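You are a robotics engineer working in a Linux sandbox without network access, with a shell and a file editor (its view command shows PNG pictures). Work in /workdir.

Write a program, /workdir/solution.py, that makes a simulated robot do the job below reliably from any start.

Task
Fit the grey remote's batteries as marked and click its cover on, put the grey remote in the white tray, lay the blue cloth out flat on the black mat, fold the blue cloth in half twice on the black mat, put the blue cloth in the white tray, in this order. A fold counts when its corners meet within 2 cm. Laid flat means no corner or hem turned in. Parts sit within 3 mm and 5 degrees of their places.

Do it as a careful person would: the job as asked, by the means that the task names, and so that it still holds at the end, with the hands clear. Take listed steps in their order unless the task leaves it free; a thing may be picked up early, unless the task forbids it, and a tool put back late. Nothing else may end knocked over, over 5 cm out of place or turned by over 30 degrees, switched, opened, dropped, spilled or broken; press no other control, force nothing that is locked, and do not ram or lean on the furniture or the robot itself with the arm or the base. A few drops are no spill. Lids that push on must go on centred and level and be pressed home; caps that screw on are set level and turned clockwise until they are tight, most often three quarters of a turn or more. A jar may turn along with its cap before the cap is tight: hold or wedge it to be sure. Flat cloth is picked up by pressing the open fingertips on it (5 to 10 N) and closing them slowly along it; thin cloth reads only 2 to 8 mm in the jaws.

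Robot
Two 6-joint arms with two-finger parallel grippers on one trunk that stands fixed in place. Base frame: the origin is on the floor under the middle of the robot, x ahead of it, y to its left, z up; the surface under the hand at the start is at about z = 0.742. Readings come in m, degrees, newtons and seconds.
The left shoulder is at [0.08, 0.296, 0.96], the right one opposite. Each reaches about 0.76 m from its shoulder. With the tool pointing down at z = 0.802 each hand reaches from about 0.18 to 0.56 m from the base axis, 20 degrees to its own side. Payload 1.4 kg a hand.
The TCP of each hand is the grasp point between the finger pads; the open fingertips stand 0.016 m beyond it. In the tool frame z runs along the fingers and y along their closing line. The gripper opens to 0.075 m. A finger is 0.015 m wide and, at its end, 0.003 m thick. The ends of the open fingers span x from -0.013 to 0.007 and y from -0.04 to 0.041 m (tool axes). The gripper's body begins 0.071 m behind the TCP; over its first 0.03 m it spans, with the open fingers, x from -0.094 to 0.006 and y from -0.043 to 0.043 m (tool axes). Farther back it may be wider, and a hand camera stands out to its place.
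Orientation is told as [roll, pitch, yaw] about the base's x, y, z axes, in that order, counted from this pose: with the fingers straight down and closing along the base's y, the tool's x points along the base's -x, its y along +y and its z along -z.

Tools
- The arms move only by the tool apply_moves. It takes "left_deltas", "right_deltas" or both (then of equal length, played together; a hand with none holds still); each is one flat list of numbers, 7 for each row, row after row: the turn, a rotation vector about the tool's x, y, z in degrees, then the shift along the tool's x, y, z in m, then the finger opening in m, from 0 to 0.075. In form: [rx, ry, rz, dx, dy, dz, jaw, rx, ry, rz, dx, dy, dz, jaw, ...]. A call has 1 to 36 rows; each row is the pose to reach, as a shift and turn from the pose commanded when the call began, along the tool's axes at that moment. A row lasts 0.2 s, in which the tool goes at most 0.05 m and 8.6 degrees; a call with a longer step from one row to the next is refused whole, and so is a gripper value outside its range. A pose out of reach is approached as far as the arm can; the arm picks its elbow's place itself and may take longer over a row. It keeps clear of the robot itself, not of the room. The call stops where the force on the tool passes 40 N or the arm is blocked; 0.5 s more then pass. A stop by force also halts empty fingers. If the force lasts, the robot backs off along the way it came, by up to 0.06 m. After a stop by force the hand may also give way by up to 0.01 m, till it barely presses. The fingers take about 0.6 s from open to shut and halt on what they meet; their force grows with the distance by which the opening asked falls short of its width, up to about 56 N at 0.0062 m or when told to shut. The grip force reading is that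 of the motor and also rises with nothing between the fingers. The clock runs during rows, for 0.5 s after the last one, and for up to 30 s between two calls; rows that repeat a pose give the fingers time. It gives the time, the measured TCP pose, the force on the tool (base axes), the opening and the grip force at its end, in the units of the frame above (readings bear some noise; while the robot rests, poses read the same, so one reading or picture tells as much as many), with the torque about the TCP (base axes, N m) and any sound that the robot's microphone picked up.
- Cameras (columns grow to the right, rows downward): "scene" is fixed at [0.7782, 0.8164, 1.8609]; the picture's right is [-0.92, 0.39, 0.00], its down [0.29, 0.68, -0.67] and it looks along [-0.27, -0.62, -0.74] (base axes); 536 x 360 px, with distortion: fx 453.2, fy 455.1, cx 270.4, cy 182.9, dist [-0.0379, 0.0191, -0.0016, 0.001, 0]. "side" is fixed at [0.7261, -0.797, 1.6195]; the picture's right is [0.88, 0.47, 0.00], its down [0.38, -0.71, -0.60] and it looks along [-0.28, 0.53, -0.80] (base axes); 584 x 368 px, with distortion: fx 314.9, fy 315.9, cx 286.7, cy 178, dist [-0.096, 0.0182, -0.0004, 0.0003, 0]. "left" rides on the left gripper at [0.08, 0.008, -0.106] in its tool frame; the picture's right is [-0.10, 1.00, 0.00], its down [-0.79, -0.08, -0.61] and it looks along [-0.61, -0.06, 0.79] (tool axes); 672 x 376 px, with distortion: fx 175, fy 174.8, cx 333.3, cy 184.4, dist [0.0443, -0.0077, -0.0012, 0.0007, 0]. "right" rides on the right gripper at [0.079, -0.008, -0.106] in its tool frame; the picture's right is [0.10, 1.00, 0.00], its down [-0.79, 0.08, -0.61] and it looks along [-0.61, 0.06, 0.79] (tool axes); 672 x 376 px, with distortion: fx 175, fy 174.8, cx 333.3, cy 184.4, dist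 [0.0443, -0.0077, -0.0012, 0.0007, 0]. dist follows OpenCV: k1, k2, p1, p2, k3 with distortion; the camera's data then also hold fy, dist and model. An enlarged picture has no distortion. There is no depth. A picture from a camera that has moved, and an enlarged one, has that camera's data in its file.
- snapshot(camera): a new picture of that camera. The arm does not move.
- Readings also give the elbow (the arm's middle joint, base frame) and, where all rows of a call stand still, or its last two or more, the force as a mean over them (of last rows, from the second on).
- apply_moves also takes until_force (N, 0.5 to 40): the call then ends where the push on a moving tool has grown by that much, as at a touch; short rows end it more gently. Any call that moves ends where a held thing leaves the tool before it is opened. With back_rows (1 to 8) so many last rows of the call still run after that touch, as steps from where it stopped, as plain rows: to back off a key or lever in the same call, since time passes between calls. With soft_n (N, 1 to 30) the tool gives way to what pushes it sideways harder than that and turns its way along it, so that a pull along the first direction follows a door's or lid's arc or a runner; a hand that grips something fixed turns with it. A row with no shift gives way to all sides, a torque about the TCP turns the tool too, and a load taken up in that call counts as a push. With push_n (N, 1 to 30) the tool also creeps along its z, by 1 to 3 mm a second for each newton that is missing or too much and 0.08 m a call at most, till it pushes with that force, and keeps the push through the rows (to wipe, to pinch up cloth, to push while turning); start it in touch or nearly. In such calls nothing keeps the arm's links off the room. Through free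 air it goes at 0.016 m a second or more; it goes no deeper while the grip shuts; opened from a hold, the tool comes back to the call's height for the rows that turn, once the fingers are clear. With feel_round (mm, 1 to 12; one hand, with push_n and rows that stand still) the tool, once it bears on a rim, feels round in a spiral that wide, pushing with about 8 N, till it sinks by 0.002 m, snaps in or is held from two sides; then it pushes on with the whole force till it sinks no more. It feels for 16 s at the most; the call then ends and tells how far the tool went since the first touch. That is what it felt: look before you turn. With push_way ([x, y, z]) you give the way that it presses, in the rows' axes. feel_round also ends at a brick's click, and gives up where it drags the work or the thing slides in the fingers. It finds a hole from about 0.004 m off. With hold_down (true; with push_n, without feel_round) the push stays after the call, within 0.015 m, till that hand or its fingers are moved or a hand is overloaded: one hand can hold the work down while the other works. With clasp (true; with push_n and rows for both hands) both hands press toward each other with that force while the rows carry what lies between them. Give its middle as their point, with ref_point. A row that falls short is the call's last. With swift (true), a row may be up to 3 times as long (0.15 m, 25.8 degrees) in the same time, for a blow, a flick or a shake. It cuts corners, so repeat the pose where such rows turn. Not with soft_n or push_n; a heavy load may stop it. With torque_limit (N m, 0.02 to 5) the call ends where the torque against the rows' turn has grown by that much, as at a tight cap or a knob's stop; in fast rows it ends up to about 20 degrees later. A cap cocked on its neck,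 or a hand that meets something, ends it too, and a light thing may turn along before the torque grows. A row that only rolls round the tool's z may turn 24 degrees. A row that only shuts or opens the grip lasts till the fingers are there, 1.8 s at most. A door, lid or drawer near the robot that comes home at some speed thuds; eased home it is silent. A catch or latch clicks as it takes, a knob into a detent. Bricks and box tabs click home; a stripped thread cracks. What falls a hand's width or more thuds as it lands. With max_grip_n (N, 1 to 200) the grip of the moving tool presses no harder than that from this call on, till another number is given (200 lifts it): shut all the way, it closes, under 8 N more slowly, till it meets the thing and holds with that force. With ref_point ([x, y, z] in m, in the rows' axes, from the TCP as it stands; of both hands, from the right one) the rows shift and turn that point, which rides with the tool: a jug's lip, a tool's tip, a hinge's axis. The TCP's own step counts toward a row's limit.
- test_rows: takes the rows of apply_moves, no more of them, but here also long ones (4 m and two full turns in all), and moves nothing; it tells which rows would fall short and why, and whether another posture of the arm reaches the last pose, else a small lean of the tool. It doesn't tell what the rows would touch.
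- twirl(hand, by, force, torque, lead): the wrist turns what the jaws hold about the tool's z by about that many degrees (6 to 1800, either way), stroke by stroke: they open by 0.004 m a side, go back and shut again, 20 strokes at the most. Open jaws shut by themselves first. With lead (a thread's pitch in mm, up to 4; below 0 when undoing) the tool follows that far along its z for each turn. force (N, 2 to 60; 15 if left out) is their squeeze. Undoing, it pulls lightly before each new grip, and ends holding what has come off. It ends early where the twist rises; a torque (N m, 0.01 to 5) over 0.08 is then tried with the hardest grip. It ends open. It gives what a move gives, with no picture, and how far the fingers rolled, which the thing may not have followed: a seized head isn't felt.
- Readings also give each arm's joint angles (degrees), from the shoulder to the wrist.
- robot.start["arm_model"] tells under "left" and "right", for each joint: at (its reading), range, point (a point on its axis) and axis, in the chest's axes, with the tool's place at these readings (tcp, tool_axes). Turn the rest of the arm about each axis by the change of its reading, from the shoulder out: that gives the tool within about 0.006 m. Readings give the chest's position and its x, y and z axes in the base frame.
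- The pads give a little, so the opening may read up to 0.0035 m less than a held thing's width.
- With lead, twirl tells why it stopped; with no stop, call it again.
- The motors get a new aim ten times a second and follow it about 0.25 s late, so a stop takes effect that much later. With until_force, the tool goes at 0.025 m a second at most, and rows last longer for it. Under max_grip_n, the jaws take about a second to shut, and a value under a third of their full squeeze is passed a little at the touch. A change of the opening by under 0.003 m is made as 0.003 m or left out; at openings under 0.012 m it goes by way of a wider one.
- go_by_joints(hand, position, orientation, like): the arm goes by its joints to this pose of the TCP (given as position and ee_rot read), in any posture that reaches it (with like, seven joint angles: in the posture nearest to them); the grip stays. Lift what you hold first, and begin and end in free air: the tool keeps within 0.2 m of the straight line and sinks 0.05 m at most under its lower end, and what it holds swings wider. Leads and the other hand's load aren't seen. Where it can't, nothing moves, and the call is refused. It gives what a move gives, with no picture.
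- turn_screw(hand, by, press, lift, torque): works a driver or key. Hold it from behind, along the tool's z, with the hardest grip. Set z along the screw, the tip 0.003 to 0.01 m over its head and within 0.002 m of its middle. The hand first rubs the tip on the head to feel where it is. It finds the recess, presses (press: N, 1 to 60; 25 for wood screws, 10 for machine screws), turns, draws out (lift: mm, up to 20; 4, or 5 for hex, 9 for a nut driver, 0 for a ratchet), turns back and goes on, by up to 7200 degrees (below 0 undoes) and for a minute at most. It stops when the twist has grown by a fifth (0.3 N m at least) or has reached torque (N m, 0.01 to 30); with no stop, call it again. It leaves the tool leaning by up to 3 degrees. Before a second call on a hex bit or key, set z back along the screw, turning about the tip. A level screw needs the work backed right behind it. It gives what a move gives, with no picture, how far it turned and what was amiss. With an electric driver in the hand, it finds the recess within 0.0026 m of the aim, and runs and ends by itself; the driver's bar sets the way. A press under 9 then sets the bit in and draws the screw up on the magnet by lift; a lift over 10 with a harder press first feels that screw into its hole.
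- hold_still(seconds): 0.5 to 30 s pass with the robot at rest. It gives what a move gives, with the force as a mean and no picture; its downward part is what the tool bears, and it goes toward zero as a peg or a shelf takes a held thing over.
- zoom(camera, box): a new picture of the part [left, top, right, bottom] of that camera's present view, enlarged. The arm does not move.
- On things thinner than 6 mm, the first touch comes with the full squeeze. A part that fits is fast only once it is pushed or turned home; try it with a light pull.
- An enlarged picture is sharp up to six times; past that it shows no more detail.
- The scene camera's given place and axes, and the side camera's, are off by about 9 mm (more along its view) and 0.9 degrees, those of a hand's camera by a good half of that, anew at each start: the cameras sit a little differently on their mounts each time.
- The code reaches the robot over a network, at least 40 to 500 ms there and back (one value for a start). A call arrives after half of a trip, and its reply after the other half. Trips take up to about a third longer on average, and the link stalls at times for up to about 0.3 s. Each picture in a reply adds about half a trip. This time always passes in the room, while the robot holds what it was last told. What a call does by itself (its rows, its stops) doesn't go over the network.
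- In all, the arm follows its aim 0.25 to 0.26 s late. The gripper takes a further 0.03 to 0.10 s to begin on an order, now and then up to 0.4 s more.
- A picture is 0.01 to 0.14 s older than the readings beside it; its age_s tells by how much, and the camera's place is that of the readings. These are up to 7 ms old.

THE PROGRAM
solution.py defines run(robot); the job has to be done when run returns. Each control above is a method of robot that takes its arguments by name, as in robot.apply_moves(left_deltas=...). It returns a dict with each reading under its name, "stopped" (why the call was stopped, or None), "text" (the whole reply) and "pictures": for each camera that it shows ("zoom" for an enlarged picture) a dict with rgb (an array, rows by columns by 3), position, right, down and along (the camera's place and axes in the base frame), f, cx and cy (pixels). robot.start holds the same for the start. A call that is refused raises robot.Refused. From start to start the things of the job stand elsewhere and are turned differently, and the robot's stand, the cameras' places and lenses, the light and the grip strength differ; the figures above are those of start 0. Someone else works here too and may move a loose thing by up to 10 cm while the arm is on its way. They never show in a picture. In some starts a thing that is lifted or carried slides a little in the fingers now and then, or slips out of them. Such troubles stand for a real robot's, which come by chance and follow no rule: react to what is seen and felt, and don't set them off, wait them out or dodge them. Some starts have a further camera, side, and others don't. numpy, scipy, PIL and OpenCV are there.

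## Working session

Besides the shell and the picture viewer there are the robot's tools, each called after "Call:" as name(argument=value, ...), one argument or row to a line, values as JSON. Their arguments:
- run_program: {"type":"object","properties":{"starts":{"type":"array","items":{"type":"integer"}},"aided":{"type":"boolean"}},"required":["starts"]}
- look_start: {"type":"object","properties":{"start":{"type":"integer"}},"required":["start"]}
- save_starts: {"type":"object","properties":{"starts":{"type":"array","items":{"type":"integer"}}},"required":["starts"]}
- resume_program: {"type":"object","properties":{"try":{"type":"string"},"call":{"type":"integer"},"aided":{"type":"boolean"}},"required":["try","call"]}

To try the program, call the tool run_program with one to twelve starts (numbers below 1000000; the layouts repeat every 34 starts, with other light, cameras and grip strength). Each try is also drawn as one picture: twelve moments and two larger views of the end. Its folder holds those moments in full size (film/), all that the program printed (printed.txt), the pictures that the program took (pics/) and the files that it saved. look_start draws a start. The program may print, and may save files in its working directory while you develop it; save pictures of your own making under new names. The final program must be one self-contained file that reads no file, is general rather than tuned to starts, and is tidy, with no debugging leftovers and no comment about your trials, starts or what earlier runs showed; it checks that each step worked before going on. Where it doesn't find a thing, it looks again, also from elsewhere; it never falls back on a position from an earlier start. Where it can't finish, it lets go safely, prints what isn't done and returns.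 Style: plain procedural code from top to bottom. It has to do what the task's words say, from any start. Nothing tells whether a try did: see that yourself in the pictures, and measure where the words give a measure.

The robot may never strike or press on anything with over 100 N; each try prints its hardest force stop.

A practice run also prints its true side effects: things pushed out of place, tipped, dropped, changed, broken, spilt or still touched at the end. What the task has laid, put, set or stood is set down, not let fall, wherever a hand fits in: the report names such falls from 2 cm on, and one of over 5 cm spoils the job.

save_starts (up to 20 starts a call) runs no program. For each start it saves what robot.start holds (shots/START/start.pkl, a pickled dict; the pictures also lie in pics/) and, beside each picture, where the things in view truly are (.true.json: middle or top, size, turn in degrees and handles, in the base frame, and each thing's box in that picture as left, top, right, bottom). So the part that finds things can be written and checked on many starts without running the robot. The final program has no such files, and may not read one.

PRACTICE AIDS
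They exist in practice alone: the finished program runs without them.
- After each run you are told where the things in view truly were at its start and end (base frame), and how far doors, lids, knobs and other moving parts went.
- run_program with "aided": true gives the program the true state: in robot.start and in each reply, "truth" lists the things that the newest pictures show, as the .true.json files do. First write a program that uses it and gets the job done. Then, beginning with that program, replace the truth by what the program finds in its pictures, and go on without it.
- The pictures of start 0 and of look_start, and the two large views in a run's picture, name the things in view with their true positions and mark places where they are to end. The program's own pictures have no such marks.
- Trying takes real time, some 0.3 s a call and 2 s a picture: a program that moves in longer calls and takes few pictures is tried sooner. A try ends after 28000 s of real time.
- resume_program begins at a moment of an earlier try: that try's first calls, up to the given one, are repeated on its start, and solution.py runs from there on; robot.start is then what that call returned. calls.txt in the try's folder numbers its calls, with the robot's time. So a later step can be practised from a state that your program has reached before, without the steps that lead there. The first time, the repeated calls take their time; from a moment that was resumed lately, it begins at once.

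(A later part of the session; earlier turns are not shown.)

```bash
cd /workdir; cat src/50_remote.py
```

```text
# ---------------------------------------------------------------- picking and placing

# For each thing: the pieces that are fitted, the half size, how far a first guess may be off, the scores from which it
# counts as spotted and as made out, the fingertips' height in its frame, its width in the jaws, their opening and squeeze.
THINGS = {
    "remote": SimpleNamespace(pieces=REMOTE, half=(0.085, 0.024), spread=(4, 4, 3, 0.7, 0.7, 4), score=0.8, share=0.4,
                              tips=0.006, width=0.048, opening=0.064, squeeze=45),
    "cover": SimpleNamespace(pieces=COVER, half=(0.031, 0.024), spread=(4, 4, 3, 1, 1, 4), score=0.62, share=0.6,
                             tips=0.0035, width=0.048, opening=0.06, squeeze=35),
    "battery": SimpleNamespace(pieces=BATTERY, half=(0.025, 0.008), spread=(4, 4, 4, 0.01, 8, 8), score=0.3, share=0.65,
                               tips=-0.0035, width=0.0143, opening=0.026, squeeze=30),
    "tray": SimpleNamespace(pieces=TRAY, half=(0.155, 0.105), spread=(15, 15, 1, 0.2, 0.2, 5), score=0.45, share=0.3)}
CARRY = 0.036  # things are carried this high above the table
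WIDE = (0.007, 0.004, 0.002, 0.001, 0.0006)  # the reaches of a fit that starts from a rough guess
TILT = 9  # a part goes into the remote one end first, at this angle


def vantage_poses(hand):
    """Places from which a hand's camera sees its side of the table, the strip along the robot's platform included."""
    side = SIDE[hand]
    poses = [tool([x, side * y, z], side * yaw, lean) for x, y, z, yaw, lean in (
        (0.34, 0.38, 0.98, -80, 0), (0.37, 0.1, 0.98, 65, 0), (0.3, 0.2, 1.0, -10, 15), (0.4, 0.4, 0.98, 100, 5), (0.38, 0.02, 0.96, -60, 15))]
    return [pose for pose in poses if room(hand, pose) > 1]


def table_cells(views):
    """The cells of the green top and of the mat, without the neighbouring tables."""
    grid = np.dstack([TABLE, np.full(TABLE.shape[:2], TABLE_Z)])
    green = sum(np.nan_to_num(sample(shades_of(view).green, project(view, grid))) > 0.06 for view in views) > 0
    green = cv2.morphologyEx(green.astype(np.uint8), cv2.MORPH_OPEN, np.ones((5, 5))) | within(S.mat, 0.22, 0.22)
    _, labels, stats, _ = cv2.connectedComponentsWithStats(green)
    inside = carry(inv(S.mat), grid[labels == 1 + stats[1:, 4].argmax()])
    low, high = np.percentile(inside, 0.3, axis=0), np.percentile(inside, 99.7, axis=0)
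    return within(S.mat @ shift((low + high) / 2), *(high - low)[:2] / 2)


def look_over(side=1):
    """Pictures of the mat and of the table to its left (1) or right (-1) from all cameras, as the arms stand."""
    area = box_corners((0.17, 0.7), (S.mat[1, 3] - 0.25 * side, S.mat[1, 3] + 0.55 * side), [TABLE_Z])
    return [look_closely(name, area) for name in S.fixed] + [look(hand) for hand in HANDS]


def spot(name, views):
    if name == "tray":
        return spot_tray(views, S.table & ~within(S.mat, 0.2, 0.2))
    if name == "cover":
        return spot_cover(views, S.table, S.place["remote"])
    if name == "battery":
        return spot_battery(views, S.table, [S.place["remote"] @ seat(slot) for slot in S.filled if slot])
    return spot_remote(views, S.table)


def search(hand, name):
    """Find a thing on the table, looking from more and more places."""
    for each in HANDS:
        rise(each, 0.86)
    park(OTHER[hand])
    views, matches = [], []
    for pose in vantage_poses(hand):
        travel(hand, pose, pause=2)
        views = views + look_over(SIDE[hand])
        for trial in (views, views[-2:]):
            matches.append((*spot(name, trial), trial))
            DBG('search', name, np.round(place(matches[-1][0]), 3), round(yaw_of(matches[-1][0])), round(matches[-1][1], 2))
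            if matches[-1][1] > THINGS[name].score:
                S.place[name], _, S.views = matches[-1]
                return S.place[name]
    pose, score, S.views = max(matches, key=lambda match: match[1])
    if score < 0.6 * THINGS[name].score:
        raise Failed(f"the {name} was not found")
    S.place[name] = pose
    return pose


def frame_of(name, pose, margin=0.012):
    half_x, half_y = np.add(THINGS[name].half, margin)
    return carry(pose, box_corners((-half_x, half_x), (-half_y, half_y), (0, 0.015)))


def upright(pose, up):
    """A battery's pose rolled about its axis so that its z is nearest to `up`."""
    local = pose[:3, :3].T @ up
    return pose @ turn(0, np.degrees(np.arctan2(-local[1], local[2])))


def make_out(name, view, pose):
    """The pose of a lying thing that fits the picture best, and the share of its edges that agree with it."""
    thing, fits = THINGS[name], []
    for guess in [pose] + [pose @ shift(sum(SLEEVE), 0, 0) @ turn(2, 180)] * (name == "battery"):
        guess = line_up([view], thing.pieces, guess, 0.012, (-6, -3, 0, 3, 6))
        fits.append(fit_pose([view], thing.pieces, guess, thing.spread, WIDE))
    if name == "remote":
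        fits.append(fit_pose([view], thing.pieces, fit_pose([view], [LABEL], guess, thing.spread, WIDE)[0], thing.spread, WIDE[2:]))
    DBG('  fit', name, [round(float(f[1]), 2) for f in fits])
    return max(fits, key=lambda fit: fit[1] + (0.6 * cap_shows(view, fit[0]) if name == "battery" else 0))


def first(options, complaint):
    for option in options:
        return option
    raise Failed(complaint)


def can_lower(hand, pose):
    return all(reachable(hand, shift(0, 0, up) @ pose) for up in (0, 0.025, 0.05))


def grasps(hand, name, pose):
    """The poses from which the hand can take a thing, the plainest first."""
    thing, found = THINGS[name], []
    for flip, pitch, roll in box_corners((0, 180), range(-36, 37, 6), range(-24, 25, 8) if name == "battery" else [0]):
        lift = 0.006 * abs(np.sin(np.radians(pitch))) + 0.005 * abs(np.sin(np.radians(roll)))
        grasp = pose @ shift(-0.004 if name == "remote" else 0, 0, 0) @ turn(0, roll) @ shift(0, 0, thing.tips + lift)
        grasp = grasp @ by_tips(tool([0, 0, 0], flip, pitch))
        q = joints_for(hand, grasp)
        if not np.isnan(q).any():
            found.append((abs(pitch) + 0.8 * abs(roll) + 0.03 * abs(q[5]) + 0.5 * max(40 - q[2], 0), grasp))
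    found.sort(key=lambda entry: entry[0])
    return (grasp for _, grasp in found if can_lower(hand, grasp))


def in_hand(name, grasp, pose):
    held = inv(grasp) @ pose
    return upright(held, -Z) if name == "battery" else held


def plan(hand, name, pose, goals):
    """A grasp of the thing at `pose` with which the hand can also set it at one of the goals, and that goal."""
    for grasp in grasps(hand, name, pose) if len(goals) else ():
        for goal in goals:
            down = goal @ inv(in_hand(name, grasp, pose))
            label_in_view = name != "cover" or down[:3, 0] @ S.place["remote"][:3, 0] < 0
            tilts = [0] if name == "remote" else [0, TILT, -TILT]
            if label_in_view and all(can_lower(hand, down @ turn(1, tilt)) for tilt in tilts):
                return grasp, goal
    return None, None


def look_pose(hand, grasp, back, height):
    """A pose above a grasp from which the camera has a clear sight of the thing."""
    pose = shift(0, 0, height) @ grasp @ shift(back, 0, 0)
    pose = shift(max(0.2 - place(pose @ mount(hand))[0], 0), 0, 0) @ pose
    inward = unit(at_height(SHOULDER[hand] - place(pose), 0))
    options = (shift(k * inward) @ pose for k in (0, 0.015, -0.015, 0.03, -0.03, 0.05, -0.05))
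    return first((option for option in options if reachable(hand, option, 2)), f"the {hand} hand cannot look there")


def sight(hand, name, goals=()):
    """Go over a thing and measure its pose closely, searching anew if it is no longer where it was seen."""
    for _ in range(3):
        pose = search(hand, name) if S.place.get(name) is None else S.place[name]
        grasp = plan(hand, name, pose, goals)[0]
        if grasp is None:
            grasp = first(grasps(hand, name, pose), f"the {hand} hand cannot take the {name}")
        rise(hand, 0.8)
        glide(hand, look_pose(hand, grasp, 0.03 if name == "remote" else 0, 0.055), THINGS[name].opening, pause=2)
        view = look_closely(hand, frame_of(name, pose))
        pose, share = make_out(name, view, pose)
        keep_fit(view, [(pose, name)])
        S.place[name] = pose if share > THINGS[name].share else None
        if S.place[name] is not None:
            return view
    raise Failed(f"the {name} could not be made out closely")


def holds(hand, name):
    return THINGS[name].width - 0.005 < gap(hand) < THINGS[name].width + 0.003


def pick(hand, name, grasp):
    """Take up the thing that has just been sighted."""
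    thing, pose = THINGS[name], S.place[name]
    S.place[name] = None
    glide(hand, shift(0, 0, 0.035) @ grasp)
    go(hand, shift(0, 0, 0.018) @ grasp, step=0.01, pause=1)
    settle(hand, shift(0, 0, 0.018) @ grasp, 0.0015, 3)
    view = look_closely(hand, frame_of(name, pose))
    again, share = fit_pose([view], thing.pieces, pose, np.multiply(thing.spread, 0.4))
    keep_fit(view, [(again, name)]); DBG('  again', np.round(place(inv(pose) @ again) * 1000, 1), round(share, 2))
    in_sight = np.isfinite(sample(shades_of(view).light, project(view, frame_of(name, pose, -0.004)))).mean() > 0.7
    if in_sight and share < thing.share / 2:
        raise Failed(f"the {name} has moved")
    go(hand, grasp, step=0.006, pause=1)
    settle(hand, grasp, 0.0018, 2); show(hand, 'at grasp')
    if place(now(hand))[2] - grasp[2, 3] > 0.0035:
        raise Failed(f"a finger landed on something beside the {name}")
    grip(hand, 0, 1, max_grip_n=thing.squeeze)
    held = inv(now(hand)) @ pose
    held[1, 3] = 0
    S.load = SimpleNamespace(hand=hand, name=name, held=upright(held, -Z) if name == "battery" else held, back=now(hand))
    if not (holds(hand, name) and go(hand, shift(0, 0, CARRY) @ aim(hand), step=0.012) and holds(hand, name)):
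        raise Failed(f"the {name} did not come up in the fingers")


def check_load():
    if not holds(S.load.hand, S.load.name):
        raise Failed(f"the {S.load.name} slipped out of the fingers")


def release(wider=0.01):
    hand, S.load, width = S.load.hand, None, THINGS[S.load.name].width
    grip(hand, width + wider, 1)
    rise(hand, 0.8)
    resync(hand)


def put_down(goal):
    """Carry the held thing to a place, see how it lies in the fingers by now, and set it down."""
    load = S.load
    glide(load.hand, shift(0, 0, CARRY) @ goal @ inv(load.held), pause=1)
    check_load()
    pose = now(load.hand) @ load.held
    view = look_closely(load.hand, frame_of(load.name, pose))
    pose, share = fit_pose([view], THINGS[load.name].pieces, pose, (5, 0.5, 2, 0.3, 3, 0.7), WIDE)
    keep_fit(view, [(pose, load.name)]); DBG('  slid', np.round(place(inv(load.held) @ inv(now(load.hand)) @ pose) * 1000, 1))
    if share > THINGS[load.name].share / 2 and load.name != "battery":
        load.held = inv(now(load.hand)) @ pose
    down = goal @ inv(load.held)
    go(load.hand, shift(0, 0, 0.026) @ down, shift(0, 0, -0.002) @ down, step=0.008, pause=1); show(load.hand, 'put down')
    check_load()
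    S.place[load.name] = goal
    release()


def recover():
    """After a mishap: take what is still held back to where it came from, let go and lift the hands clear."""
    load = S.load
    if load and holds(load.hand, load.name):
        try:
            rise(load.hand, load.back[2, 3] - TIP + CARRY)
            glide(load.hand, shift(0, 0, CARRY) @ load.back)
            go(load.hand, load.back, step=0.008, pause=1)
        except Failed as trouble:
            print(trouble)
    if load:
        release()
    for hand in HANDS:
        rise(hand, 0.84)


def attempt(step, *arguments, tries=5):
    """Do a step, starting it afresh after each mishap."""
    for again in range(tries):
        try:
            if again:
                recover()
            return step(*arguments)
        except MISHAPS as trouble:
            print(f"{trouble}; trying again"); DBG('MISHAP', trouble if isinstance(trouble, Failed) else traceback.format_exc())
    raise Failed("too many mishaps")


def work_spots(name):
    """Free places on the mat for a thing, lying across the left arm's reach, the handiest first."""
    taken = overhead(S.views, MAT_Z + 0.006)[3] < -0.3
    taken &= within(S.mat, 0.2, 0.2) & ~within(S.place[name], *np.add(THINGS[name].half, 0.02))
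    if name != "remote" and S.place.get("remote") is not None:
        taken |= within(S.place["remote"], 0.095, 0.035)
    taken = np.insert(TABLE[cv2.erode(taken.astype(np.uint8), np.ones((3, 3))) > 0], 2, 0, 1)
    half, spots = np.array(THINGS[name].half), []
    for x, y, turned in box_corners(*[np.arange(-0.18, 0.19, 0.02)] * 2, (-110, -90, -70, 70, 90, 110)):
        point = carry(S.mat, [x, y, 0.007 if name == "battery" else 0])
        pose = shift(point) @ turn(2, heading(point - SHOULDER["left"]) + turned)
        if np.abs(carry(inv(S.mat), frame_of(name, pose, 0.008))[:, :2]).max() < MAT_SIZE / 2:
            spots.append((np.hypot(point[0] - 0.36, point[1] - 0.02) + 0.001 * abs(abs(turned) - 90), pose))
    spots.sort(key=lambda entry: entry[0])
    return [pose for _, pose in spots[:400] if not (np.abs(carry(inv(pose), taken)[:, :2]) < half + 0.025).all(1).any()][:30]


def move_to_mat(hand, name):
    """Move the thing that has just been sighted to a handy place on the mat."""
    grasp, goal = plan(hand, name, S.place[name], work_spots(name))
    if grasp is None:
        raise Failed(f"there is no free place for the {name}")
    pick(hand, name, grasp)
    put_down(goal)


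def fetch(hand, name, goals):
    """Take a thing up so that it can be set at one of the goals, shifting it to a handier place first if need be."""
    for _ in range(2):
        sight(hand, name, goals)
        grasp, goal = plan(hand, name, S.place[name], goals)
        if grasp is not None:
            pick(hand, name, grasp)
            return goal
        move_to_mat(hand, name)
    raise Failed(f"the {name} cannot be taken in a fitting way")


# ---------------------------------------------------------------- the remote

def seat(slot):
    """A battery's place in the slot (1 or -1), turned as that slot's marks say."""
    return shift(BAY, slot * SLOT, SEAT) @ turn(2, 0 if S.marks[slot] > 0 else 180)


def handy(remote):
    """Whether the remote lies wholly on the mat, with room for the left hand to work on it from either end."""
    on_mat = np.abs(carry(inv(S.mat), frame_of("remote", remote, 0))[:, :2]).max() < MAT_SIZE / 2
    bay = remote @ shift(BAY, 0, 0.03)
    return on_mat and all(can_lower("left", bay @ tool([0, 0, 0], flip)) for flip in (0, 180))


def ready_remote():
    """Sight the remote and, if it doesn't lie handy, move it."""
    view = sight("left", "remote")
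    if not handy(S.place["remote"]):
        move_to_mat("left", "remote")
        view = sight("left", "remote")
    return view


def read_slots():
    """Read the way round that each slot's drawing asks for, looking from more places till it is plain."""
    view = ready_remote()
    S.marks = {1: 0.0, -1: 0.0}
    for flip, back in ((0, 0), (180, 0), (0, 0.03), (180, 0.03), (0, -0.03)):
        for slot in S.marks:
            S.marks[slot] += read_marks(view, S.place["remote"], slot)
        DBG('marks', S.marks)
        if min(np.abs(list(S.marks.values()))) > 0.12:
            return
        glide("left", look_pose("left", S.place["remote"] @ tool([BAY, 0, 0.025], flip), back, 0.04), pause=2)
        view = look_closely("left", frame_of("remote", S.place["remote"]))
        S.place["remote"], _ = make_out("remote", view, S.place["remote"])
    raise Failed("the marks in the remote could not be read")


def without(view, name, pose):
    """The same view, with what a held thing hides left out."""
    mask = np.zeros(view.rgb.shape[:2], np.uint8)
    half_x, half_y = THINGS[name].half
    cover_up(mask, view, carry(pose, box_corners((-half_x, half_x), (-half_y, half_y), (-0.006, 0.006) if name == "battery" else (0, 0.012))))
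    seen = SimpleNamespace(pale=np.where(cv2.dilate(mask, np.ones((5, 5))), np.nan, shades_of(view).pale))
    return SimpleNamespace(pose=view.pose, lens=view.lens, shades=seen)


def look_past_load():
    """Pictures of the held part and the remote under it: one with the part, and all of them without it."""
    load, remote = S.load, S.place["remote"]
    part = now(load.hand) @ load.held
    frames = [np.vstack([frame_of(load.name, part, 0.005), carry(remote, box_corners((0.005, 0.09), (-0.025, 0.025), [0.015]))])]
    if load.name == "cover":
        frames.append(carry(remote, box_corners((-0.06, 0.01), (-0.02, 0.02), [0.022])))
    views = [look_closely(load.hand, frame) for frame in frames]
    return views[0], [without(view, load.name, part) for view in views]


def locate_remote(views, guess, reach):
    """The remote's pose under the held part. The cover hides the bay, so there the label leads."""
    spread = (2, 2, 1.5, 0.3, 0.3, 1.5)
    if S.load.name == "cover":
        guess, _ = fit_pose(views, [LABEL], line_up(views, [LABEL], guess, reach, (-3, 0, 3)), spread)
        return fit_pose(views, OPEN_REMOTE, guess, spread, (0.0012, 0.0006))
    return fit_pose(views, OPEN_REMOTE, line_up(views, OPEN_REMOTE, guess, reach, (-3, 0, 3)), spread, (0.002, 0.001, 0.0006))


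def measure_both(goal):
    """Measure the held part and the remote under it in the same picture."""
    load = S.load
    check_load()
    view, bare = look_past_load()
    part, share = fit_pose([view], THINGS[load.name].pieces, now(load.hand) @ load.held, (3, 0.5, 1, 0.3, 2, 1), WIDE)
    remote, agreed = locate_remote(bare, S.place["remote"], 0.006)
    keep_fit(view, [(part, load.name), (remote, 'remote')])
    DBG('  over remote', np.round(place(inv(S.place['remote']) @ remote) * 1000, 1), round(agreed, 2), 'held', np.round(place(inv(now(load.hand)) @ part) * 1000, 1), round(share, 2))
    if share < 0.28 or agreed < 0.35:
        S.place["remote"] = None
        raise Failed(f"the {load.name} or the remote is not where it should be")
    load.held, S.place["remote"] = in_hand(load.name, now(load.hand), part), remote


def over(goal, along, height, tilt):
    """The tool pose that holds the load near its place on the remote, with the end toward the remote's +x tilted down."""
    middle = shift(place(goal))
    return S.place["remote"] @ shift(along, 0, height) @ middle @ turn(1, tilt) @ inv(middle) @ goal @ inv(S.load.held)


def snapped():
    return any("snap" in sound or "click" in sound for sound in S.heard)


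def lay_in(goal, short, force):
    """Dip one end of the held part into the bay, slide it up to the bay's end, level it, press on it and let go."""
    hand = S.load.hand
    glide(hand, over(goal, -short, 0.036, 0))
    go(hand, over(goal, -short, 0.028, TILT), step=0.008, pause=1)
    measure_both(goal)
    go(hand, over(goal, -short, 0.019, TILT), step=0.005, pause=1)
    settle(hand, over(goal, -short, 0.019, TILT), 0.0008, 4)
    S.heard.clear()
    go(hand, over(goal, -short, 0.0105, TILT), step=0.003, pause=1); rec('dipped', goal)
    go(hand, over(goal, 0.003, 0.0105, TILT), step=0.002); rec('slid', goal)
    go(hand, *(over(goal, 0.003 + 0.002 * k, 0.0105 - 0.006 * k, TILT * (1 - k)) for k in np.linspace(0.2, 1, 5))); rec('level', goal)
    go(hand, over(goal, 0.003, -0.003, 0), step=0.002, pause=1); rec('down', goal)
    press(hand, force)
    press(hand, 0); rec('pressed %d' % force, goal)
    release(0.005)


def thumb(point, opening, force):
    """Press on a point of the remote with the fingertips."""
    poses = [S.place["remote"] @ shift(point) @ by_tips(tool([0, 0, 0], flip)) @ shift(0.003, 0, 0) for flip in (0, 180)]
    pose = min(poses, key=lambda pose: np.linalg.norm(twist_of(inv(aim("left")) @ pose)) + 999 * (not can_lower("left", pose)))
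    glide("left", shift(0, 0, 0.03) @ pose, opening)
    go("left", shift(0, 0, 0.012) @ pose, step=0.006, pause=1)
    settle("left", shift(0, 0, 0.012) @ pose, 0.001, 4)
    go("left", shift(0, 0, -0.004) @ pose, step=0.003, pause=1); show("left", 'thumb')
    press("left", force); show("left", 'pressing')
    press("left", 0)
    rise("left", 0.8)
    resync("left")


def laid_at(view, name, goal):
    """The pose of a part that was laid into the remote, or None, and how far its ends are from their places, in mm."""
    there, pieces = S.place["remote"] @ goal, THINGS[name].pieces
    spread = (1, 1, 4, 0.01, 3, 2) if name == "battery" else (2, 3, 3, 2, 3, 2)
    guesses = [line_up([view], pieces, shift(0, 0, up) @ there, 0.004) for up in (0, 0.006)]
    pose, share = max((fit_pose([view], pieces, guess, spread, WIDE[2:]) for guess in guesses), key=lambda fit: fit[1])
    ends = np.outer((-1, 1), X) * THINGS[name].half[0]
    off = 1000 * np.abs(carry(inv(there) @ pose, ends) - ends).max(0)
    keep_fit(view, [(pose, name), (S.place["remote"], 'remote')]); DBG('  fitted', name, np.round(place(inv(there) @ pose) * 1000, 1), np.round(off, 1), round(share, 2), snapped()); tparts()
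    return pose if share > 0.3 else None, off


def fit_part(name, slot):
    """Lay a battery into its slot (1 or -1) or the cover on the bay (0), and press it till it has clicked home."""
    goals, short, force, top, opening = (([seat(slot)], 0.0035, 8, SEAT + RADIUS, 0.005) if slot else
                                         ([LID, LID @ turn(2, 180)], 0.006, 18, 0.022, 0.025))
    if S.place.get("remote") is None:
        ready_remote()
    if slot not in S.filled:
        goal = fetch("left", name, [S.place["remote"] @ goal for goal in goals])
        lay_in(inv(S.place["remote"]) @ goal, short, force)
        S.filled.append(slot)
    for presses in range(4):
        pose, off = laid_at(ready_remote(), name, goals[0])
        looks_home = pose is not None and (off[1] if slot and snapped() else off.max()) < 2.5
        if looks_home and presses >= (1 if snapped() else 3):
            return
        if presses == 3 or not snapped() and (pose is None or off[1] > 3 or off[2] > 12 - 4 * min(presses, 1)):
            break
        thumb([BAY, slot * SLOT, top], opening, 20 + 2 * presses)
    if not snapped():
        S.filled.remove(slot)
        S.place[name] = pose
    raise Failed(f"the {name} is not home")


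def see_tray(guess):
    """The tray's pose as the cameras now show it, with its x toward the end that is nearer to the right arm."""
    views = look_over(-1)
    guesses = [guess, spot("tray", views)[0]]
    tray, share = max((fit_pose(views, TRAY, guess, THINGS["tray"].spread, (0.025, 0.012, 0.006)) for guess in guesses), key=lambda fit: fit[1])
    keep_fit(views[-1], [(tray, 'tray')]); DBG('tray', place(tray), yaw_of(tray), share)
    if share < THINGS["tray"].share:
        raise Failed("the tray could not be made out")
    S.place["tray"] = tray if tray[:3, 0] @ (SHOULDER["right"] - place(tray)) > 0 else tray @ turn(2, 180)
    return S.place["tray"]


def overlook_tray(tray):
    reach = unit(at_height(place(tray) - SHOULDER["right"], 0))
    options = (tool(at_height(place(tray) - reach * back, z), heading(reach), 5) for back in (0.03, 0.06, 0.1, 0.14) for z in (1.0, 0.95))
    travel("right", first((pose for pose in options if reachable("right", pose)), "the tray is out of reach"), pause=2)


def find_tray():
    """Spot the tray and fit its outline from above."""
    tray = search("right", "tray")
    overlook_tray(tray)
    return see_tray(tray)


def tray_has_moved():
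    before = S.place["tray"]
    corners = frame_of("tray", before), frame_of("tray", see_tray(before))
    return np.linalg.norm(corners[0][:, None] - corners[1], axis=2).min(1).max() > 0.016


def stow_remote():
    """Set the remote across one end of the tray, the near one if the arm can."""
    tray = find_tray()
    goals = [tray @ shift(along, 0, 0.004) @ turn(2, yaw) for along in (0.103, 0.09, -0.103, 0.075, -0.08) for yaw in (90, -90)]
    for goals in (goals[:2], goals[:6], goals):
        if S.place.get("remote") is None:
            search("right", "remote")
        if plan("right", "remote", S.place["remote"], goals)[0] is not None:
            break
    goal = fetch("right", "remote", goals)
    glide("right", shift(0, 0, CARRY) @ goal @ inv(S.load.held), pause=1)
    if tray_has_moved():
        raise Failed("the tray has moved")
    put_down(goal)
    sight("right", "remote")
    inside = carry(inv(see_tray(tray)), frame_of("remote", S.place["remote"], 0))
    DBG('in tray', np.round(inside[::2], 3).tolist())
    if (np.abs(inside) > [0.155, 0.105, 0.03]).any():
        raise Failed("the remote does not lie in the tray")
```

```bash
cd /workdir; cat src/40_parts.py; cat dev/dbg.py dev/full.py dev/cl.py dev/b.sh
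```

```text
# ---------------------------------------------------------------- fitting the rigid things to pictures

def shades_of(view):
    if not hasattr(view, "shades"):
        view.shades = shades(view)
    return view.shades


def block(xs, ys, zs, rounding=0, any_ground=False):
    """A box or a level rectangle, given in mm, that is paler than the ground around it unless any ground will do."""
    corners = box_corners(xs, ys, zs)
    if rounding:
        outward = np.sign(corners - corners.mean(0))[:, None]
        bulge = unit(box_corners(*[(0, 0.4, 1)] * 3)[1:])
        corners = (corners[:, None] + rounding * outward * (bulge - 1)).reshape(-1, 3)
    corners = corners / 1000

    def outline_from(eye):
        flat = (corners[:, :2] - eye[:2]) / (eye[2] - corners[:, 2:])
        return corners[cv2.convexHull(flat.astype(np.float32), returnPoints=False)[:, 0]]

    return SimpleNamespace(shade="pale", outline=outline_from, any_ground=any_ground)


def red_sleeve(eye):
    """The outline of a battery's red part, as seen from a point given in the battery's own axes."""
    half = np.arccos(min(RADIUS / np.hypot(*eye[1:]), 1))
    front = np.arctan2(eye[2], eye[1]) + np.linspace(-half, half, 15)
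    back = front[-1] + np.linspace(0, 2 * np.pi - 2 * half, 15) if eye[0] < SLEEVE[0] else front[::-1]
    return np.array([(x, RADIUS * np.cos(a), RADIUS * np.sin(a)) for x, arc in zip(SLEEVE, (back, front)) for a in arc])


def cap_shows(view, pose):
    """How plainly the sides of a battery's silver cap stand out where they should be, from 0 to 1."""
    eye = carry(inv(pose), place(view.pose))
    side = unit(np.cross(X, eye))
    seen, steps = shades_of(view), []
    for out in (side, -side):
        inner, outer = (project(view, carry(pose, np.outer(np.linspace(0.013, 0.022, 10), X) + out * (RADIUS + k))) for k in (-0.0018, 0.0012))
        steps.append(np.linalg.norm([weight * (sample(image, inner) - sample(image, outer))
                                     for image, weight in ((np.log(seen.light), 2), (seen.green, 18), (seen.blue, 12))], axis=0))
    return np.minimum(np.nan_to_num(steps, nan=0.3), 1).mean()


def silhouette(view, pose, piece, spacing=5):
    """Points of a piece along its outline in a picture, their pixels and the inward normals."""
    corners = piece.outline(carry(inv(pose), place(view.pose)))
    corners = np.vstack([corners, corners[:1]])
    pixels = project(view, carry(pose, corners))
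    if not np.isfinite(pixels).all():
        return np.zeros((0, 3)), np.zeros((0, 2)), np.zeros((0, 2))
    sides = np.diff(pixels, axis=0)
    length = np.r_[0, np.cumsum(np.linalg.norm(sides, axis=1))]
    stations = np.arange(spacing / 2, length[-1], spacing)
    points = np.column_stack([np.interp(stations, length, corners[:, k]) for k in range(3)])
    inward = np.sign(cv2.contourArea(pixels.astype(np.float32), True)) * np.array([-1, 1])
    return points, project(view, carry(pose, points)), unit(sides)[np.searchsorted(length, stations) - 1][:, ::-1] * inward


def piece_edges(view, pose, pieces, reach):
    """The edges found in a picture within `reach` metres of the pieces' outlines, and how many were looked for."""
    scale = view.lens.matrix[0, 0] / carry(inv(view.pose), place(pose))[2]
    rows, sought = [], 0
    for piece in pieces:
        points, middle, normal = silhouette(view, pose, piece)
        image = getattr(shades_of(view), piece.shade)
        found, strength = find_edges(image, middle, normal, np.clip(np.round(reach * scale), 2, 40), piece.any_ground)
        rows.append(np.column_stack([points, found, normal, np.minimum(strength / 0.1, 1) / scale * 1000])[strength > 0.025])
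        sought += np.isfinite(sample(image, middle)).sum()
    rows = np.vstack(rows)
    return (rows[:, :3], rows[:, 3:5], rows[:, 5:7]), rows[:, 7], sought


def line_up(views, pieces, pose, reach, yaws=(0,)):
    """The pose, shifted by up to `reach` over the table and turned by one of the yaws, at which most edges show."""
    steps = np.arange(-reach, reach + 1e-6, reach / 7)
    offsets, best = box_corners(steps, steps, [0]), (-np.inf, pose)
    for yaw in yaws:
        trial, score = pose @ turn(2, yaw), -np.linalg.norm(offsets, axis=1) / reach
        for view in views:
            across = 0.12 * reach * view.lens.matrix[0, 0] / carry(inv(view.pose), place(pose))[2]
            for piece in pieces:
                points, _, normal = silhouette(view, trial, piece, 8)
                pixels, image = project(view, carry(trial, points + offsets[:, None])), getattr(shades_of(view), piece.shade)
                step = sample(image, pixels + across * normal) - sample(image, pixels - across * normal)
                score = score + np.nansum(np.clip((np.abs(step) if piece.any_ground else step) / 0.08, -0.3, 1), axis=1)
        if score.max() > best[0]:
            best = (score.max(), trial @ shift(offsets[score.argmax()]))
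    return best[1]


def fit_pose(views, pieces, pose, spread, reaches=(0.003, 0.0015, 0.001, 0.0006)):
    """Refine a thing's pose on its edges. spread: how far it may be off, in mm and degrees along its own axes.

    Returns the pose and the share of the edges in view that agree with it."""
    step, spread = np.zeros(6), np.asarray(spread, float)

    def misses(step, reach):
        trial = pose @ nudge(step * spread)
        off = np.concatenate([edge_misses(view, trial, *edges) * weight for view, (edges, weight, _) in zip(views, sightings)])
        soft = 250 * reach
        return np.r_[np.sign(off) * np.sqrt(np.log1p((off / soft) ** 2)), step]

    for reach in reaches:
        sightings = [piece_edges(view, pose @ nudge(step * spread), pieces, reach) for view in views]
        fit = least_squares(misses, step, args=(reach,), max_nfev=15)
        step = fit.x
    return pose @ nudge(step * spread), (np.abs(fit.fun[:-6]) < 0.9).sum() / max(sum(s[2] for s in sightings), 30)


# The remote and the cover have their origin under their middle, a battery in its middle with x toward plus.
BAY = 0.043  # the middle of the bay, along the remote
SLOT = 0.009  # each slot's distance from the remote's middle line
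RADIUS, SLEEVE = 0.00715, (-0.025, 0.0105)  # a battery's radius, and where its red part begins and ends
SEAT = 0.0127  # the height of a fitted battery's axis
LID = shift(BAY, 0, 0.0106)  # the fitted cover's place
LABEL = block((-58.7, -8.7), (-11, 11), [22])
ENDS = ((-83.6, 12.2), (74.3, 86))  # the rounded body before and behind the bay
REMOTE = [LABEL, *(block(xs, (-24, 24), (0, 22), 5.3, any_ground=True) for xs in ENDS)]
OPEN_REMOTE = [LABEL, *(block(xs, (-24, 24), (0, 22), 5.3) for xs in ENDS),
               block((12.5, 16.8), (-16.5, 16.5), [17.3]), block((69.2, 73.5), (-16.5, 16.5), [17.3]),
               block((17, 69), (-1.35, 1.35), [12]), block((12, 74), (17, 23.5), [10.7]), block((12, 74), (-17, -23.5), [10.7])]
COVER = [block((-30.1, 30.1), (-23.6, 23.6), [11.4])]
BATTERY = [SimpleNamespace(shade="red", outline=red_sleeve, any_ground=False)]
TRAY = [block((-155, 155), (-105, 105), (0, 25))]


# ---------------------------------------------------------------- finding the things on the table

CELL = 0.002
TABLE = np.stack([*np.meshgrid(np.arange(0.12, 0.8, CELL), np.arange(-0.74, 0.7, CELL))], -1)


def overhead(views, z):
    """Maps of the table as from above, at the height z: where it looks grey, red, white or black. 0 where unknown."""
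    grid = np.dstack([TABLE, np.full(TABLE.shape[:2], z)])
    layers = []
    for view in views:
        seen, pixels = shades_of(view), project(view, grid)
        light, green, blue, red = (sample(getattr(seen, name), pixels) for name in ("light", "green", "blue", "red"))
        if (green > 0.05).sum() < 500:
            continue
        light /= np.median(light[green > 0.05])
        grey = np.minimum((0.045 - np.abs(green)) / 0.015, np.minimum((0.075 + blue) / 0.02, (light - 0.72) / 0.12))
        kinds = np.clip([grey, (red - 0.16) / 0.08, np.log(light) / 0.4 - 0.8, np.minimum((0.85 - light) / 0.1, (0.2 - red) / 0.05)], -1, 1)
        weight = (np.nan_to_num(blue, nan=1) < 0.075) * (2 if view.name in HANDS else 1)
        layers.append((np.nan_to_num(kinds) * weight, weight))
    return (sum(kinds for kinds, _ in layers) / (sum(weight for _, weight in layers) + 0.2)).astype(np.float32)


def stencil(boxes, yaw):
    """A kernel that adds up the means over boxes, each given as (x0, x1, half width, weight) in metres."""
    reach = max(np.hypot(max(-x0, x1), half) for x0, x1, half, _ in boxes) // CELL + 1
    steps = np.arange(-reach, reach + 1) * CELL
    x, y = np.moveaxis(np.stack(np.meshgrid(steps, steps), -1) @ turn(2, yaw)[:2, :2], 2, 0)
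    masks = [np.clip(np.minimum(np.minimum(x - x0, x1 - x), half - np.abs(y)) / CELL + 0.5, 0, 1) for x0, x1, half, _ in boxes]
    return sum(mask / mask.sum() * box[3] for mask, box in zip(masks, boxes)).astype(np.float32)


def best_match(parts, yaws, allowed, z):
    """The pose and score of the best fit of (map, boxes) pairs among the allowed cells."""
    rows, columns = np.nonzero(allowed)
    window = np.s_[max(rows.min() - 110, 0):rows.max() + 110, max(columns.min() - 110, 0):columns.max() + 110]
    best = (None, -np.inf)
    for yaw in yaws:
        scores = sum(cv2.filter2D(image[window], -1, stencil(boxes, yaw), borderType=cv2.BORDER_CONSTANT) for image, boxes in parts)
        _, score, _, (i, j) = cv2.minMaxLoc(scores, allowed[window].astype(np.uint8))
        if score > best[1]:
            best = (shift(*TABLE[window][j, i], z) @ turn(2, yaw), score)
    return best


def within(pose, half_x, half_y):
    """The table's cells inside a rectangle about a pose."""
    return (np.abs((TABLE - pose[:2, 3]) @ turn(2, yaw_of(pose))[:2, :2]) < [half_x, half_y]).all(2)


def disc(diameter):
    return cv2.getStructuringElement(cv2.MORPH_ELLIPSE, (round(diameter / CELL) | 1,) * 2)


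def spot_remote(views, allowed):
    """On the table the remote shows by its grey body, in the tray only by its label as a small white patch."""
    grey, red, white, _ = overhead(views, TABLE_Z + 0.02)
    label, body = (-0.0587, -0.0087, 0.011), (-0.075, 0.075, 0.021)
    small, large = (cv2.morphologyEx(cv2.blur(white, (3, 3)), cv2.MORPH_OPEN, disc(size)) for size in (0.014, 0.032))
    on_table = [(np.maximum(grey, red), [(-0.085, 0.085, 0.024, 1.6), (-0.093, 0.093, 0.033, -1.4)]), (white, [(*label, 0.6), (*body, -0.6)])]
    in_tray = [(small - large, [(*label, 1.0)]), (white, [(*body, -0.3), (*label, 0.1)]), (grey, [(*body, 0.4)])]
    tray = cv2.dilate(cv2.morphologyEx(grey, cv2.MORPH_OPEN, disc(0.08)), disc(0.03)) > 0
    matches = [best_match(parts, range(0, 360, 5), cells, TABLE_Z)
               for parts, cells in ((on_table, allowed & ~tray), (in_tray, allowed & tray)) if cells.any()]
    return max(matches, key=lambda match: match[1])


def spot_cover(views, allowed, remote):
    body = within(remote, 0.088, 0.027) & ~within(remote @ LID, 0.031, 0.03)
    grey = np.where(body, -1, overhead(views, TABLE_Z + 0.011)[0]).astype(np.float32)
    return best_match([(grey, [(-0.0305, 0.0305, 0.024, 1.4), (-0.039, 0.039, 0.032, -1.2)])], range(0, 180, 5), allowed, TABLE_Z)


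def spot_battery(views, allowed, fitted):
    grey, red, _, _ = overhead(views, TABLE_Z + 0.009)
    for pose in fitted:
        red[within(pose, 0.033, 0.013)] = -1
    parts = [(red, [(-0.025, 0.0105, 0.007, 0.85), (-0.031, 0.017, 0.012, -0.7)]), (grey, [(0.011, 0.024, 0.006, 0.04)])]
    return best_match(parts, range(0, 360, 10), allowed, TABLE_Z + 0.007)


def spot_tray(views, allowed):
    grey = overhead(views, TABLE_Z + 0.012)[0]
    return best_match([(grey, [(-0.155, 0.155, 0.105, 2.0), (-0.175, 0.175, 0.125, -1.8)])], range(0, 180, 4), allowed, TABLE_Z)


def printed_marks():
    """The drawing on a slot's floor, at 5 pixels a mm about the slot's middle, with its plus end on the right."""
    ink = np.zeros((61, 241), np.float32)
    for x0, x1, y0, y1 in ((-21.8, 18.7, -4.7, -4.7), (-21.8, 18.7, 4.7, 4.7), (-21.8, -21.8, -4.7, 4.7), (18.7, 18.7, -4.7, 4.7),
                           (19, 21.4, -1.4, 1.4), (10.2, 15, 1, 1.6), (12.3, 12.9, -0.6, 3.2), (-18.7, -13, -0.2, 0.4)):
        ink[round(28.5 + 5 * y0):round(32.5 + 5 * y1), round(118.5 + 5 * x0):round(122.5 + 5 * x1)] = 1
    return cv2.GaussianBlur(ink, (0, 0), 1.5)


def read_marks(view, remote, slot):
    """How much better the slot's drawing fits with plus toward the remote's +x than the other way round."""
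    x, y = np.meshgrid(np.arange(-128, 129) / 5000, np.arange(-38, 39) / 5000)
    floor = carry(remote, np.dstack([BAY + x, slot * SLOT + y, np.full(x.shape, 0.0055)]))
    light = np.log(np.nan_to_num(sample(shades_of(view).light, project(view, floor)), nan=1))
    light = np.uint8(np.clip(128 + 80 * (light - np.median(light)), 0, 255))
    ink = np.minimum(np.abs(light - cv2.medianBlur(light, 31).astype(np.float32)), 20)
    inner = np.s_[14:-14, :]
    scores = [cv2.matchTemplate(ink[inner], np.ascontiguousarray(marks[inner]), cv2.TM_CCOEFF_NORMED).max()
              for marks in (printed_marks(), printed_marks()[::-1, ::-1])]
    return scores[0] - scores[1]


# ---- development helpers
import pickle, time, os, sys, traceback
np.set_printoptions(precision=4,suppress=True,linewidth=170)
T0=time.time()
def DBG(*a):
    with open('log.txt','a') as f: print('[%5.0f|%4.0f]'%(S.reading['t'],time.time()-T0),*a,file=f)
def save_state(name):
    pickle.dump({k:v for k,v in S.__dict__.items() if k not in('robot',)},open(name+'.pkl','wb'))
    DBG('STATE',name,'call',S.robot.calls)
class Spy:
    def __init__(s,robot,calls=0): s.r=robot;s.calls=calls;s.start=robot.start;s.Refused=robot.Refused;s.last=robot.start;s.truth={}; s.keep(robot.start)
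    def keep(s,r):
        for n in {t['name'] for t in r.get('truth',[])}: s.truth[n]=[t for t in r['truth'] if t['name']==n]
    def __getattr__(s,n):
        def f(**k):
            s.calls+=1;r=getattr(s.r,n)(**k);s.last=r;s.keep(r)
            if n not in('snapshot','zoom','test_rows'):
                ex=[l for l in r['text'].split('\n') if not l.startswith(('t:','left_','right_','chest','left joints','right joints','stops so far'))]
                tag=' '.join(ex)
                for a,b in(('would meet the other arm','MEET'),('held thing left','left tool'),('was blocked','blocked')):
                    if a in tag and 'leant' not in tag: tag=b
                if ex and tag!=s.__dict__.get('tag'): DBG('   >>',s.calls,tag)
                if tag=='blocked' or 'passed its limit' in tag: DBG('   STOP',' '.join(ex)[:200],[(r[h+'_position'],r[h+'_contact_force'],r[h+'_ft_torque'],r[h+'_joint angles'],np.round(S.goal[h])) for h in HANDS])
                s.tag=tag
            return r
        return f
def load_state(robot,path,calls):
    S.__dict__.update(pickle.load(open(path,'rb')));S.robot=Spy(robot,calls)
def truth(name): return S.robot.truth.get(name)
def show(h,tag=''):
    a,n=aim(h),now(h);r=S.reading
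    DBG(tag,h,'p',place(n),'err',np.round((place(n)-place(a))*1000,1),np.round(twist_of(n@inv(a)),1),'F',r[h+'_contact_force'],'gap',gap(h),r[h+'_finger_force'],'q',np.round(S.motor[h]))
def keep(view,name):
    pickle.dump(view,open(name+'.view','wb'));cv2.imwrite(name+'.png',view.rgb[...,::-1]);return view
def guard(f):
    def run(robot):
        try: f(robot)
        except Exception: DBG(traceback.format_exc())
    return run
def W(p):
    m=truth('black mat')[0]['top']; return carry(S.mat@turn(2,wrap(-yaw_of(S.mat),90)+yaw_of(S.mat))@shift(-np.array(m)),p)
def tcorners(): return W(np.array(truth('blue cloth')[0]['own_corners']))
def tcloth(tag=''):
    c=truth('blue cloth')[0];DBG(tag,'cloth',np.round(tcorners(),3).tolist(),'open',c['lies_open'],'top',c['top_z'])
def shot(name,cam,centre,half=0.22):
    v=look_closely(cam,np.array(centre)+box_corners(*[(-half*.7,half*.7)]*3));return keep(v,name)
def overlay(view,things,name=None):
    im=view.rgb[...,::-1].copy()
    for pose,pieces in things:
        for piece in pieces:
            for p in silhouette(view,pose,piece,4)[1]:
                if np.isfinite(p).all(): cv2.circle(im,tuple(np.round(p).astype(int).tolist()),0,(0,255,255),-1)
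    if name: cv2.imwrite(name+'.png',im)
    return im
NK=[0]
def keep_fit(view,things):
    NK[0]+=1;overlay(view,[(p,THINGS[n].pieces) for p,n in things],'f%02d'%NK[0])
    pickle.dump((SimpleNamespace(**{k:v for k,v in view.__dict__.items() if k!='shades'}),things),open('f%02d.view'%NK[0],'wb'))
def tparts():
    look('scene');r=truth('grey remote')[0];R=shift(r['centre'])@turn(2,r['yaw']+180)@shift(0,0,-.011)
    DBG('TRUE',[(n[:3],np.round(carry(inv(R),t['centre'])*1000).tolist(),round(wrap(t['yaw']-r['yaw']+180)),t['tilt']) for n in('red battery','battery cover') for t in truth(n) or []])
def save_state(name):
    pickle.dump({k:v for k,v in S.__dict__.items() if k not in('robot','views')},open(name+'.pkl','wb'))
    DBG('STATE',name,'call',S.robot.calls)
def rec(tag,goal):
    h=S.load.hand;DBG('  ',tag,np.round(place(inv(S.place['remote']@shift(place(goal)))@now(h)@S.load.held)*1000,1),S.reading[h+'_contact_force'])
def tparts():
    if not S.robot.truth: return
    look('scene');r=truth('grey remote')[0];R=shift(r['centre'])@turn(2,r['yaw']+180)@shift(0,0,-.011)
    DBG('TRUE',[(n[:3],np.round(carry(inv(R),t['centre'])*1000).tolist(),round(wrap(t['yaw']-r['yaw']+180)),t['tilt']) for n in('red battery','battery cover') for t in truth(n) or []])
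NP=[0]
def pic(im,kind):
    NP[0]+=1;cv2.imwrite('%s%03d.png'%(kind,NP[0]),im);return NP[0]
def mark(view,points):
    im=view.rgb[...,::-1].copy()
    for p,c in zip(points,((0,255,255),(0,0,255),(0,255,0),(255,0,255))):
        if p is not None and np.isfinite(project(view,np.array([p]))).all(): cv2.circle(im,tuple(np.round(project(view,np.array([p]))[0]).astype(int).tolist()),4,c,-1)
    pic(im,'m')
PEEK=[True]
def peek(hand):
    if PEEK[0]: mark(look_closely(hand,carry(now(hand),box_corners((-0.035,0.035),(-0.04,0.04),(TIP,)))),carry(now(hand),box_corners((0,),(-gap(hand)/2,gap(hand)/2),(TIP,))))
def draw_survey(cloth,views):
    m=place(S.mat) if cloth is None or np.abs(cloth.middle-place(S.mat))[:2].max()<.2 else cloth.middle
    c=.0014;st=np.arange(.27,-.27,-c);g=np.stack(np.broadcast_arrays(m[0]+st[:,None],m[1]+st[None],MAT_Z+.002),-1)
    tops=[np.stack([sample(v.rgb[...,k].astype(np.float32),project(v,g)) for k in(2,1,0)],-1) for v in views]
    im=np.nan_to_num(tops[[v.name for v in views].index('scene')]).astype(np.uint8)
    px=lambda p:(int(round((m[1]+.27-p[1])/c)),int(round((m[0]+.27-p[0])/c)))
    t=truth('blue cloth')
    if t:
        for p in tcorners(): cv2.circle(im,px(p),5,(0,0,255),1)
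    if cloth:
        for p in cloth.rim[::2]: cv2.circle(im,px(p),0,(255,255,255),-1)
        for k,v in enumerate(cloth.corners): cv2.circle(im,px(v.tip),2,(0,255,255),-1);cv2.putText(im,str(k),px(v.tip-.02*v.inward+[-.005,.005,0]),0,.45,(0,255,255),1)
        cv2.putText(im,'%.2f'%cloth.area+(' (%.2f)'%t[0]['lies_open'] if t else ''),(5,im.shape[0]-8),0,.6,(255,255,255),1)
    n=pic(im,'s');pickle.dump((cloth,tcorners() if t else None,t,S.mat,[SimpleNamespace(**{k:v for k,v in w.__dict__.items() if k!='shades'}) for w in views]),open('s%03d.sv'%n,'wb'))
    if cloth: DBG('SURVEY',n,'area %.2f'%cloth.area,[(k,round(v.angle),round(v.blunt*1000)) for k,v in enumerate(cloth.corners)])
def tc(tag):
    if not S.robot.truth: return
    look('scene');p=tcorners();c=truth('blue cloth')[0]
    DBG(tag,np.round(p*1000-[0,0,742]).astype(int).tolist(),'open',c['lies_open'],'top',round(c['top_z']*1000-742),'d',sorted(round(np.linalg.norm(p[i]-p[j])*1000) for i in range(4) for j in range(i)))
def old_state(robot,path,calls):
    load_state(robot,path,calls);S.tint={n:np.ones(3,np.float32) for n in S.lens};S.heard=[];S.holds=[]
    for n in S.lens: learn_tint(look(n))
    S.table=within(S.mat,.3,.5)
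LAST=[]
def scene(c,h=.16):
    if PEEK[0]: pic(shot('x','scene',c,h).rgb[...,::-1],'m')
def start_number(): return int(os.getcwd().split('start')[-1])
def bench(robot,run='086'):
    S.__dict__.update(pickle.load(open('/workdir/runs/%s_start%d/stowed.pkl'%(run,start_number()),'rb')));S.robot=Spy(robot,0)
    S.link={};note(robot.start);S.unsure=set(HANDS);S.holds=[];S.dice=np.random.default_rng(0);S.slack=.02
    S.jaw={h:min(gap(h),OPEN) for h in HANDS};S.goal={h:S.link[h].copy() for h in HANDS};S.command={h:S.motor[h].copy() for h in HANDS}
    forget_spreading()
_run=run
@guard
def run(robot):
    _run(Spy(robot))
# cloth only; the small parts stay where they are
@guard
def run(robot):
    begin(Spy(robot));S.place,S.filled,S.load,S.holds={},[],None,[]
    get_bearings();S.table=table_cells(look_over());PEEK[0]=False
    t=find_tray();S.place['remote']=t@shift(.103,0,0);save_state('stowed')
    do_cloth();save_state('end')
#!/bin/bash
cd /workdir; cat "$@" > solution.py; python3 -m py_compile solution.py
```

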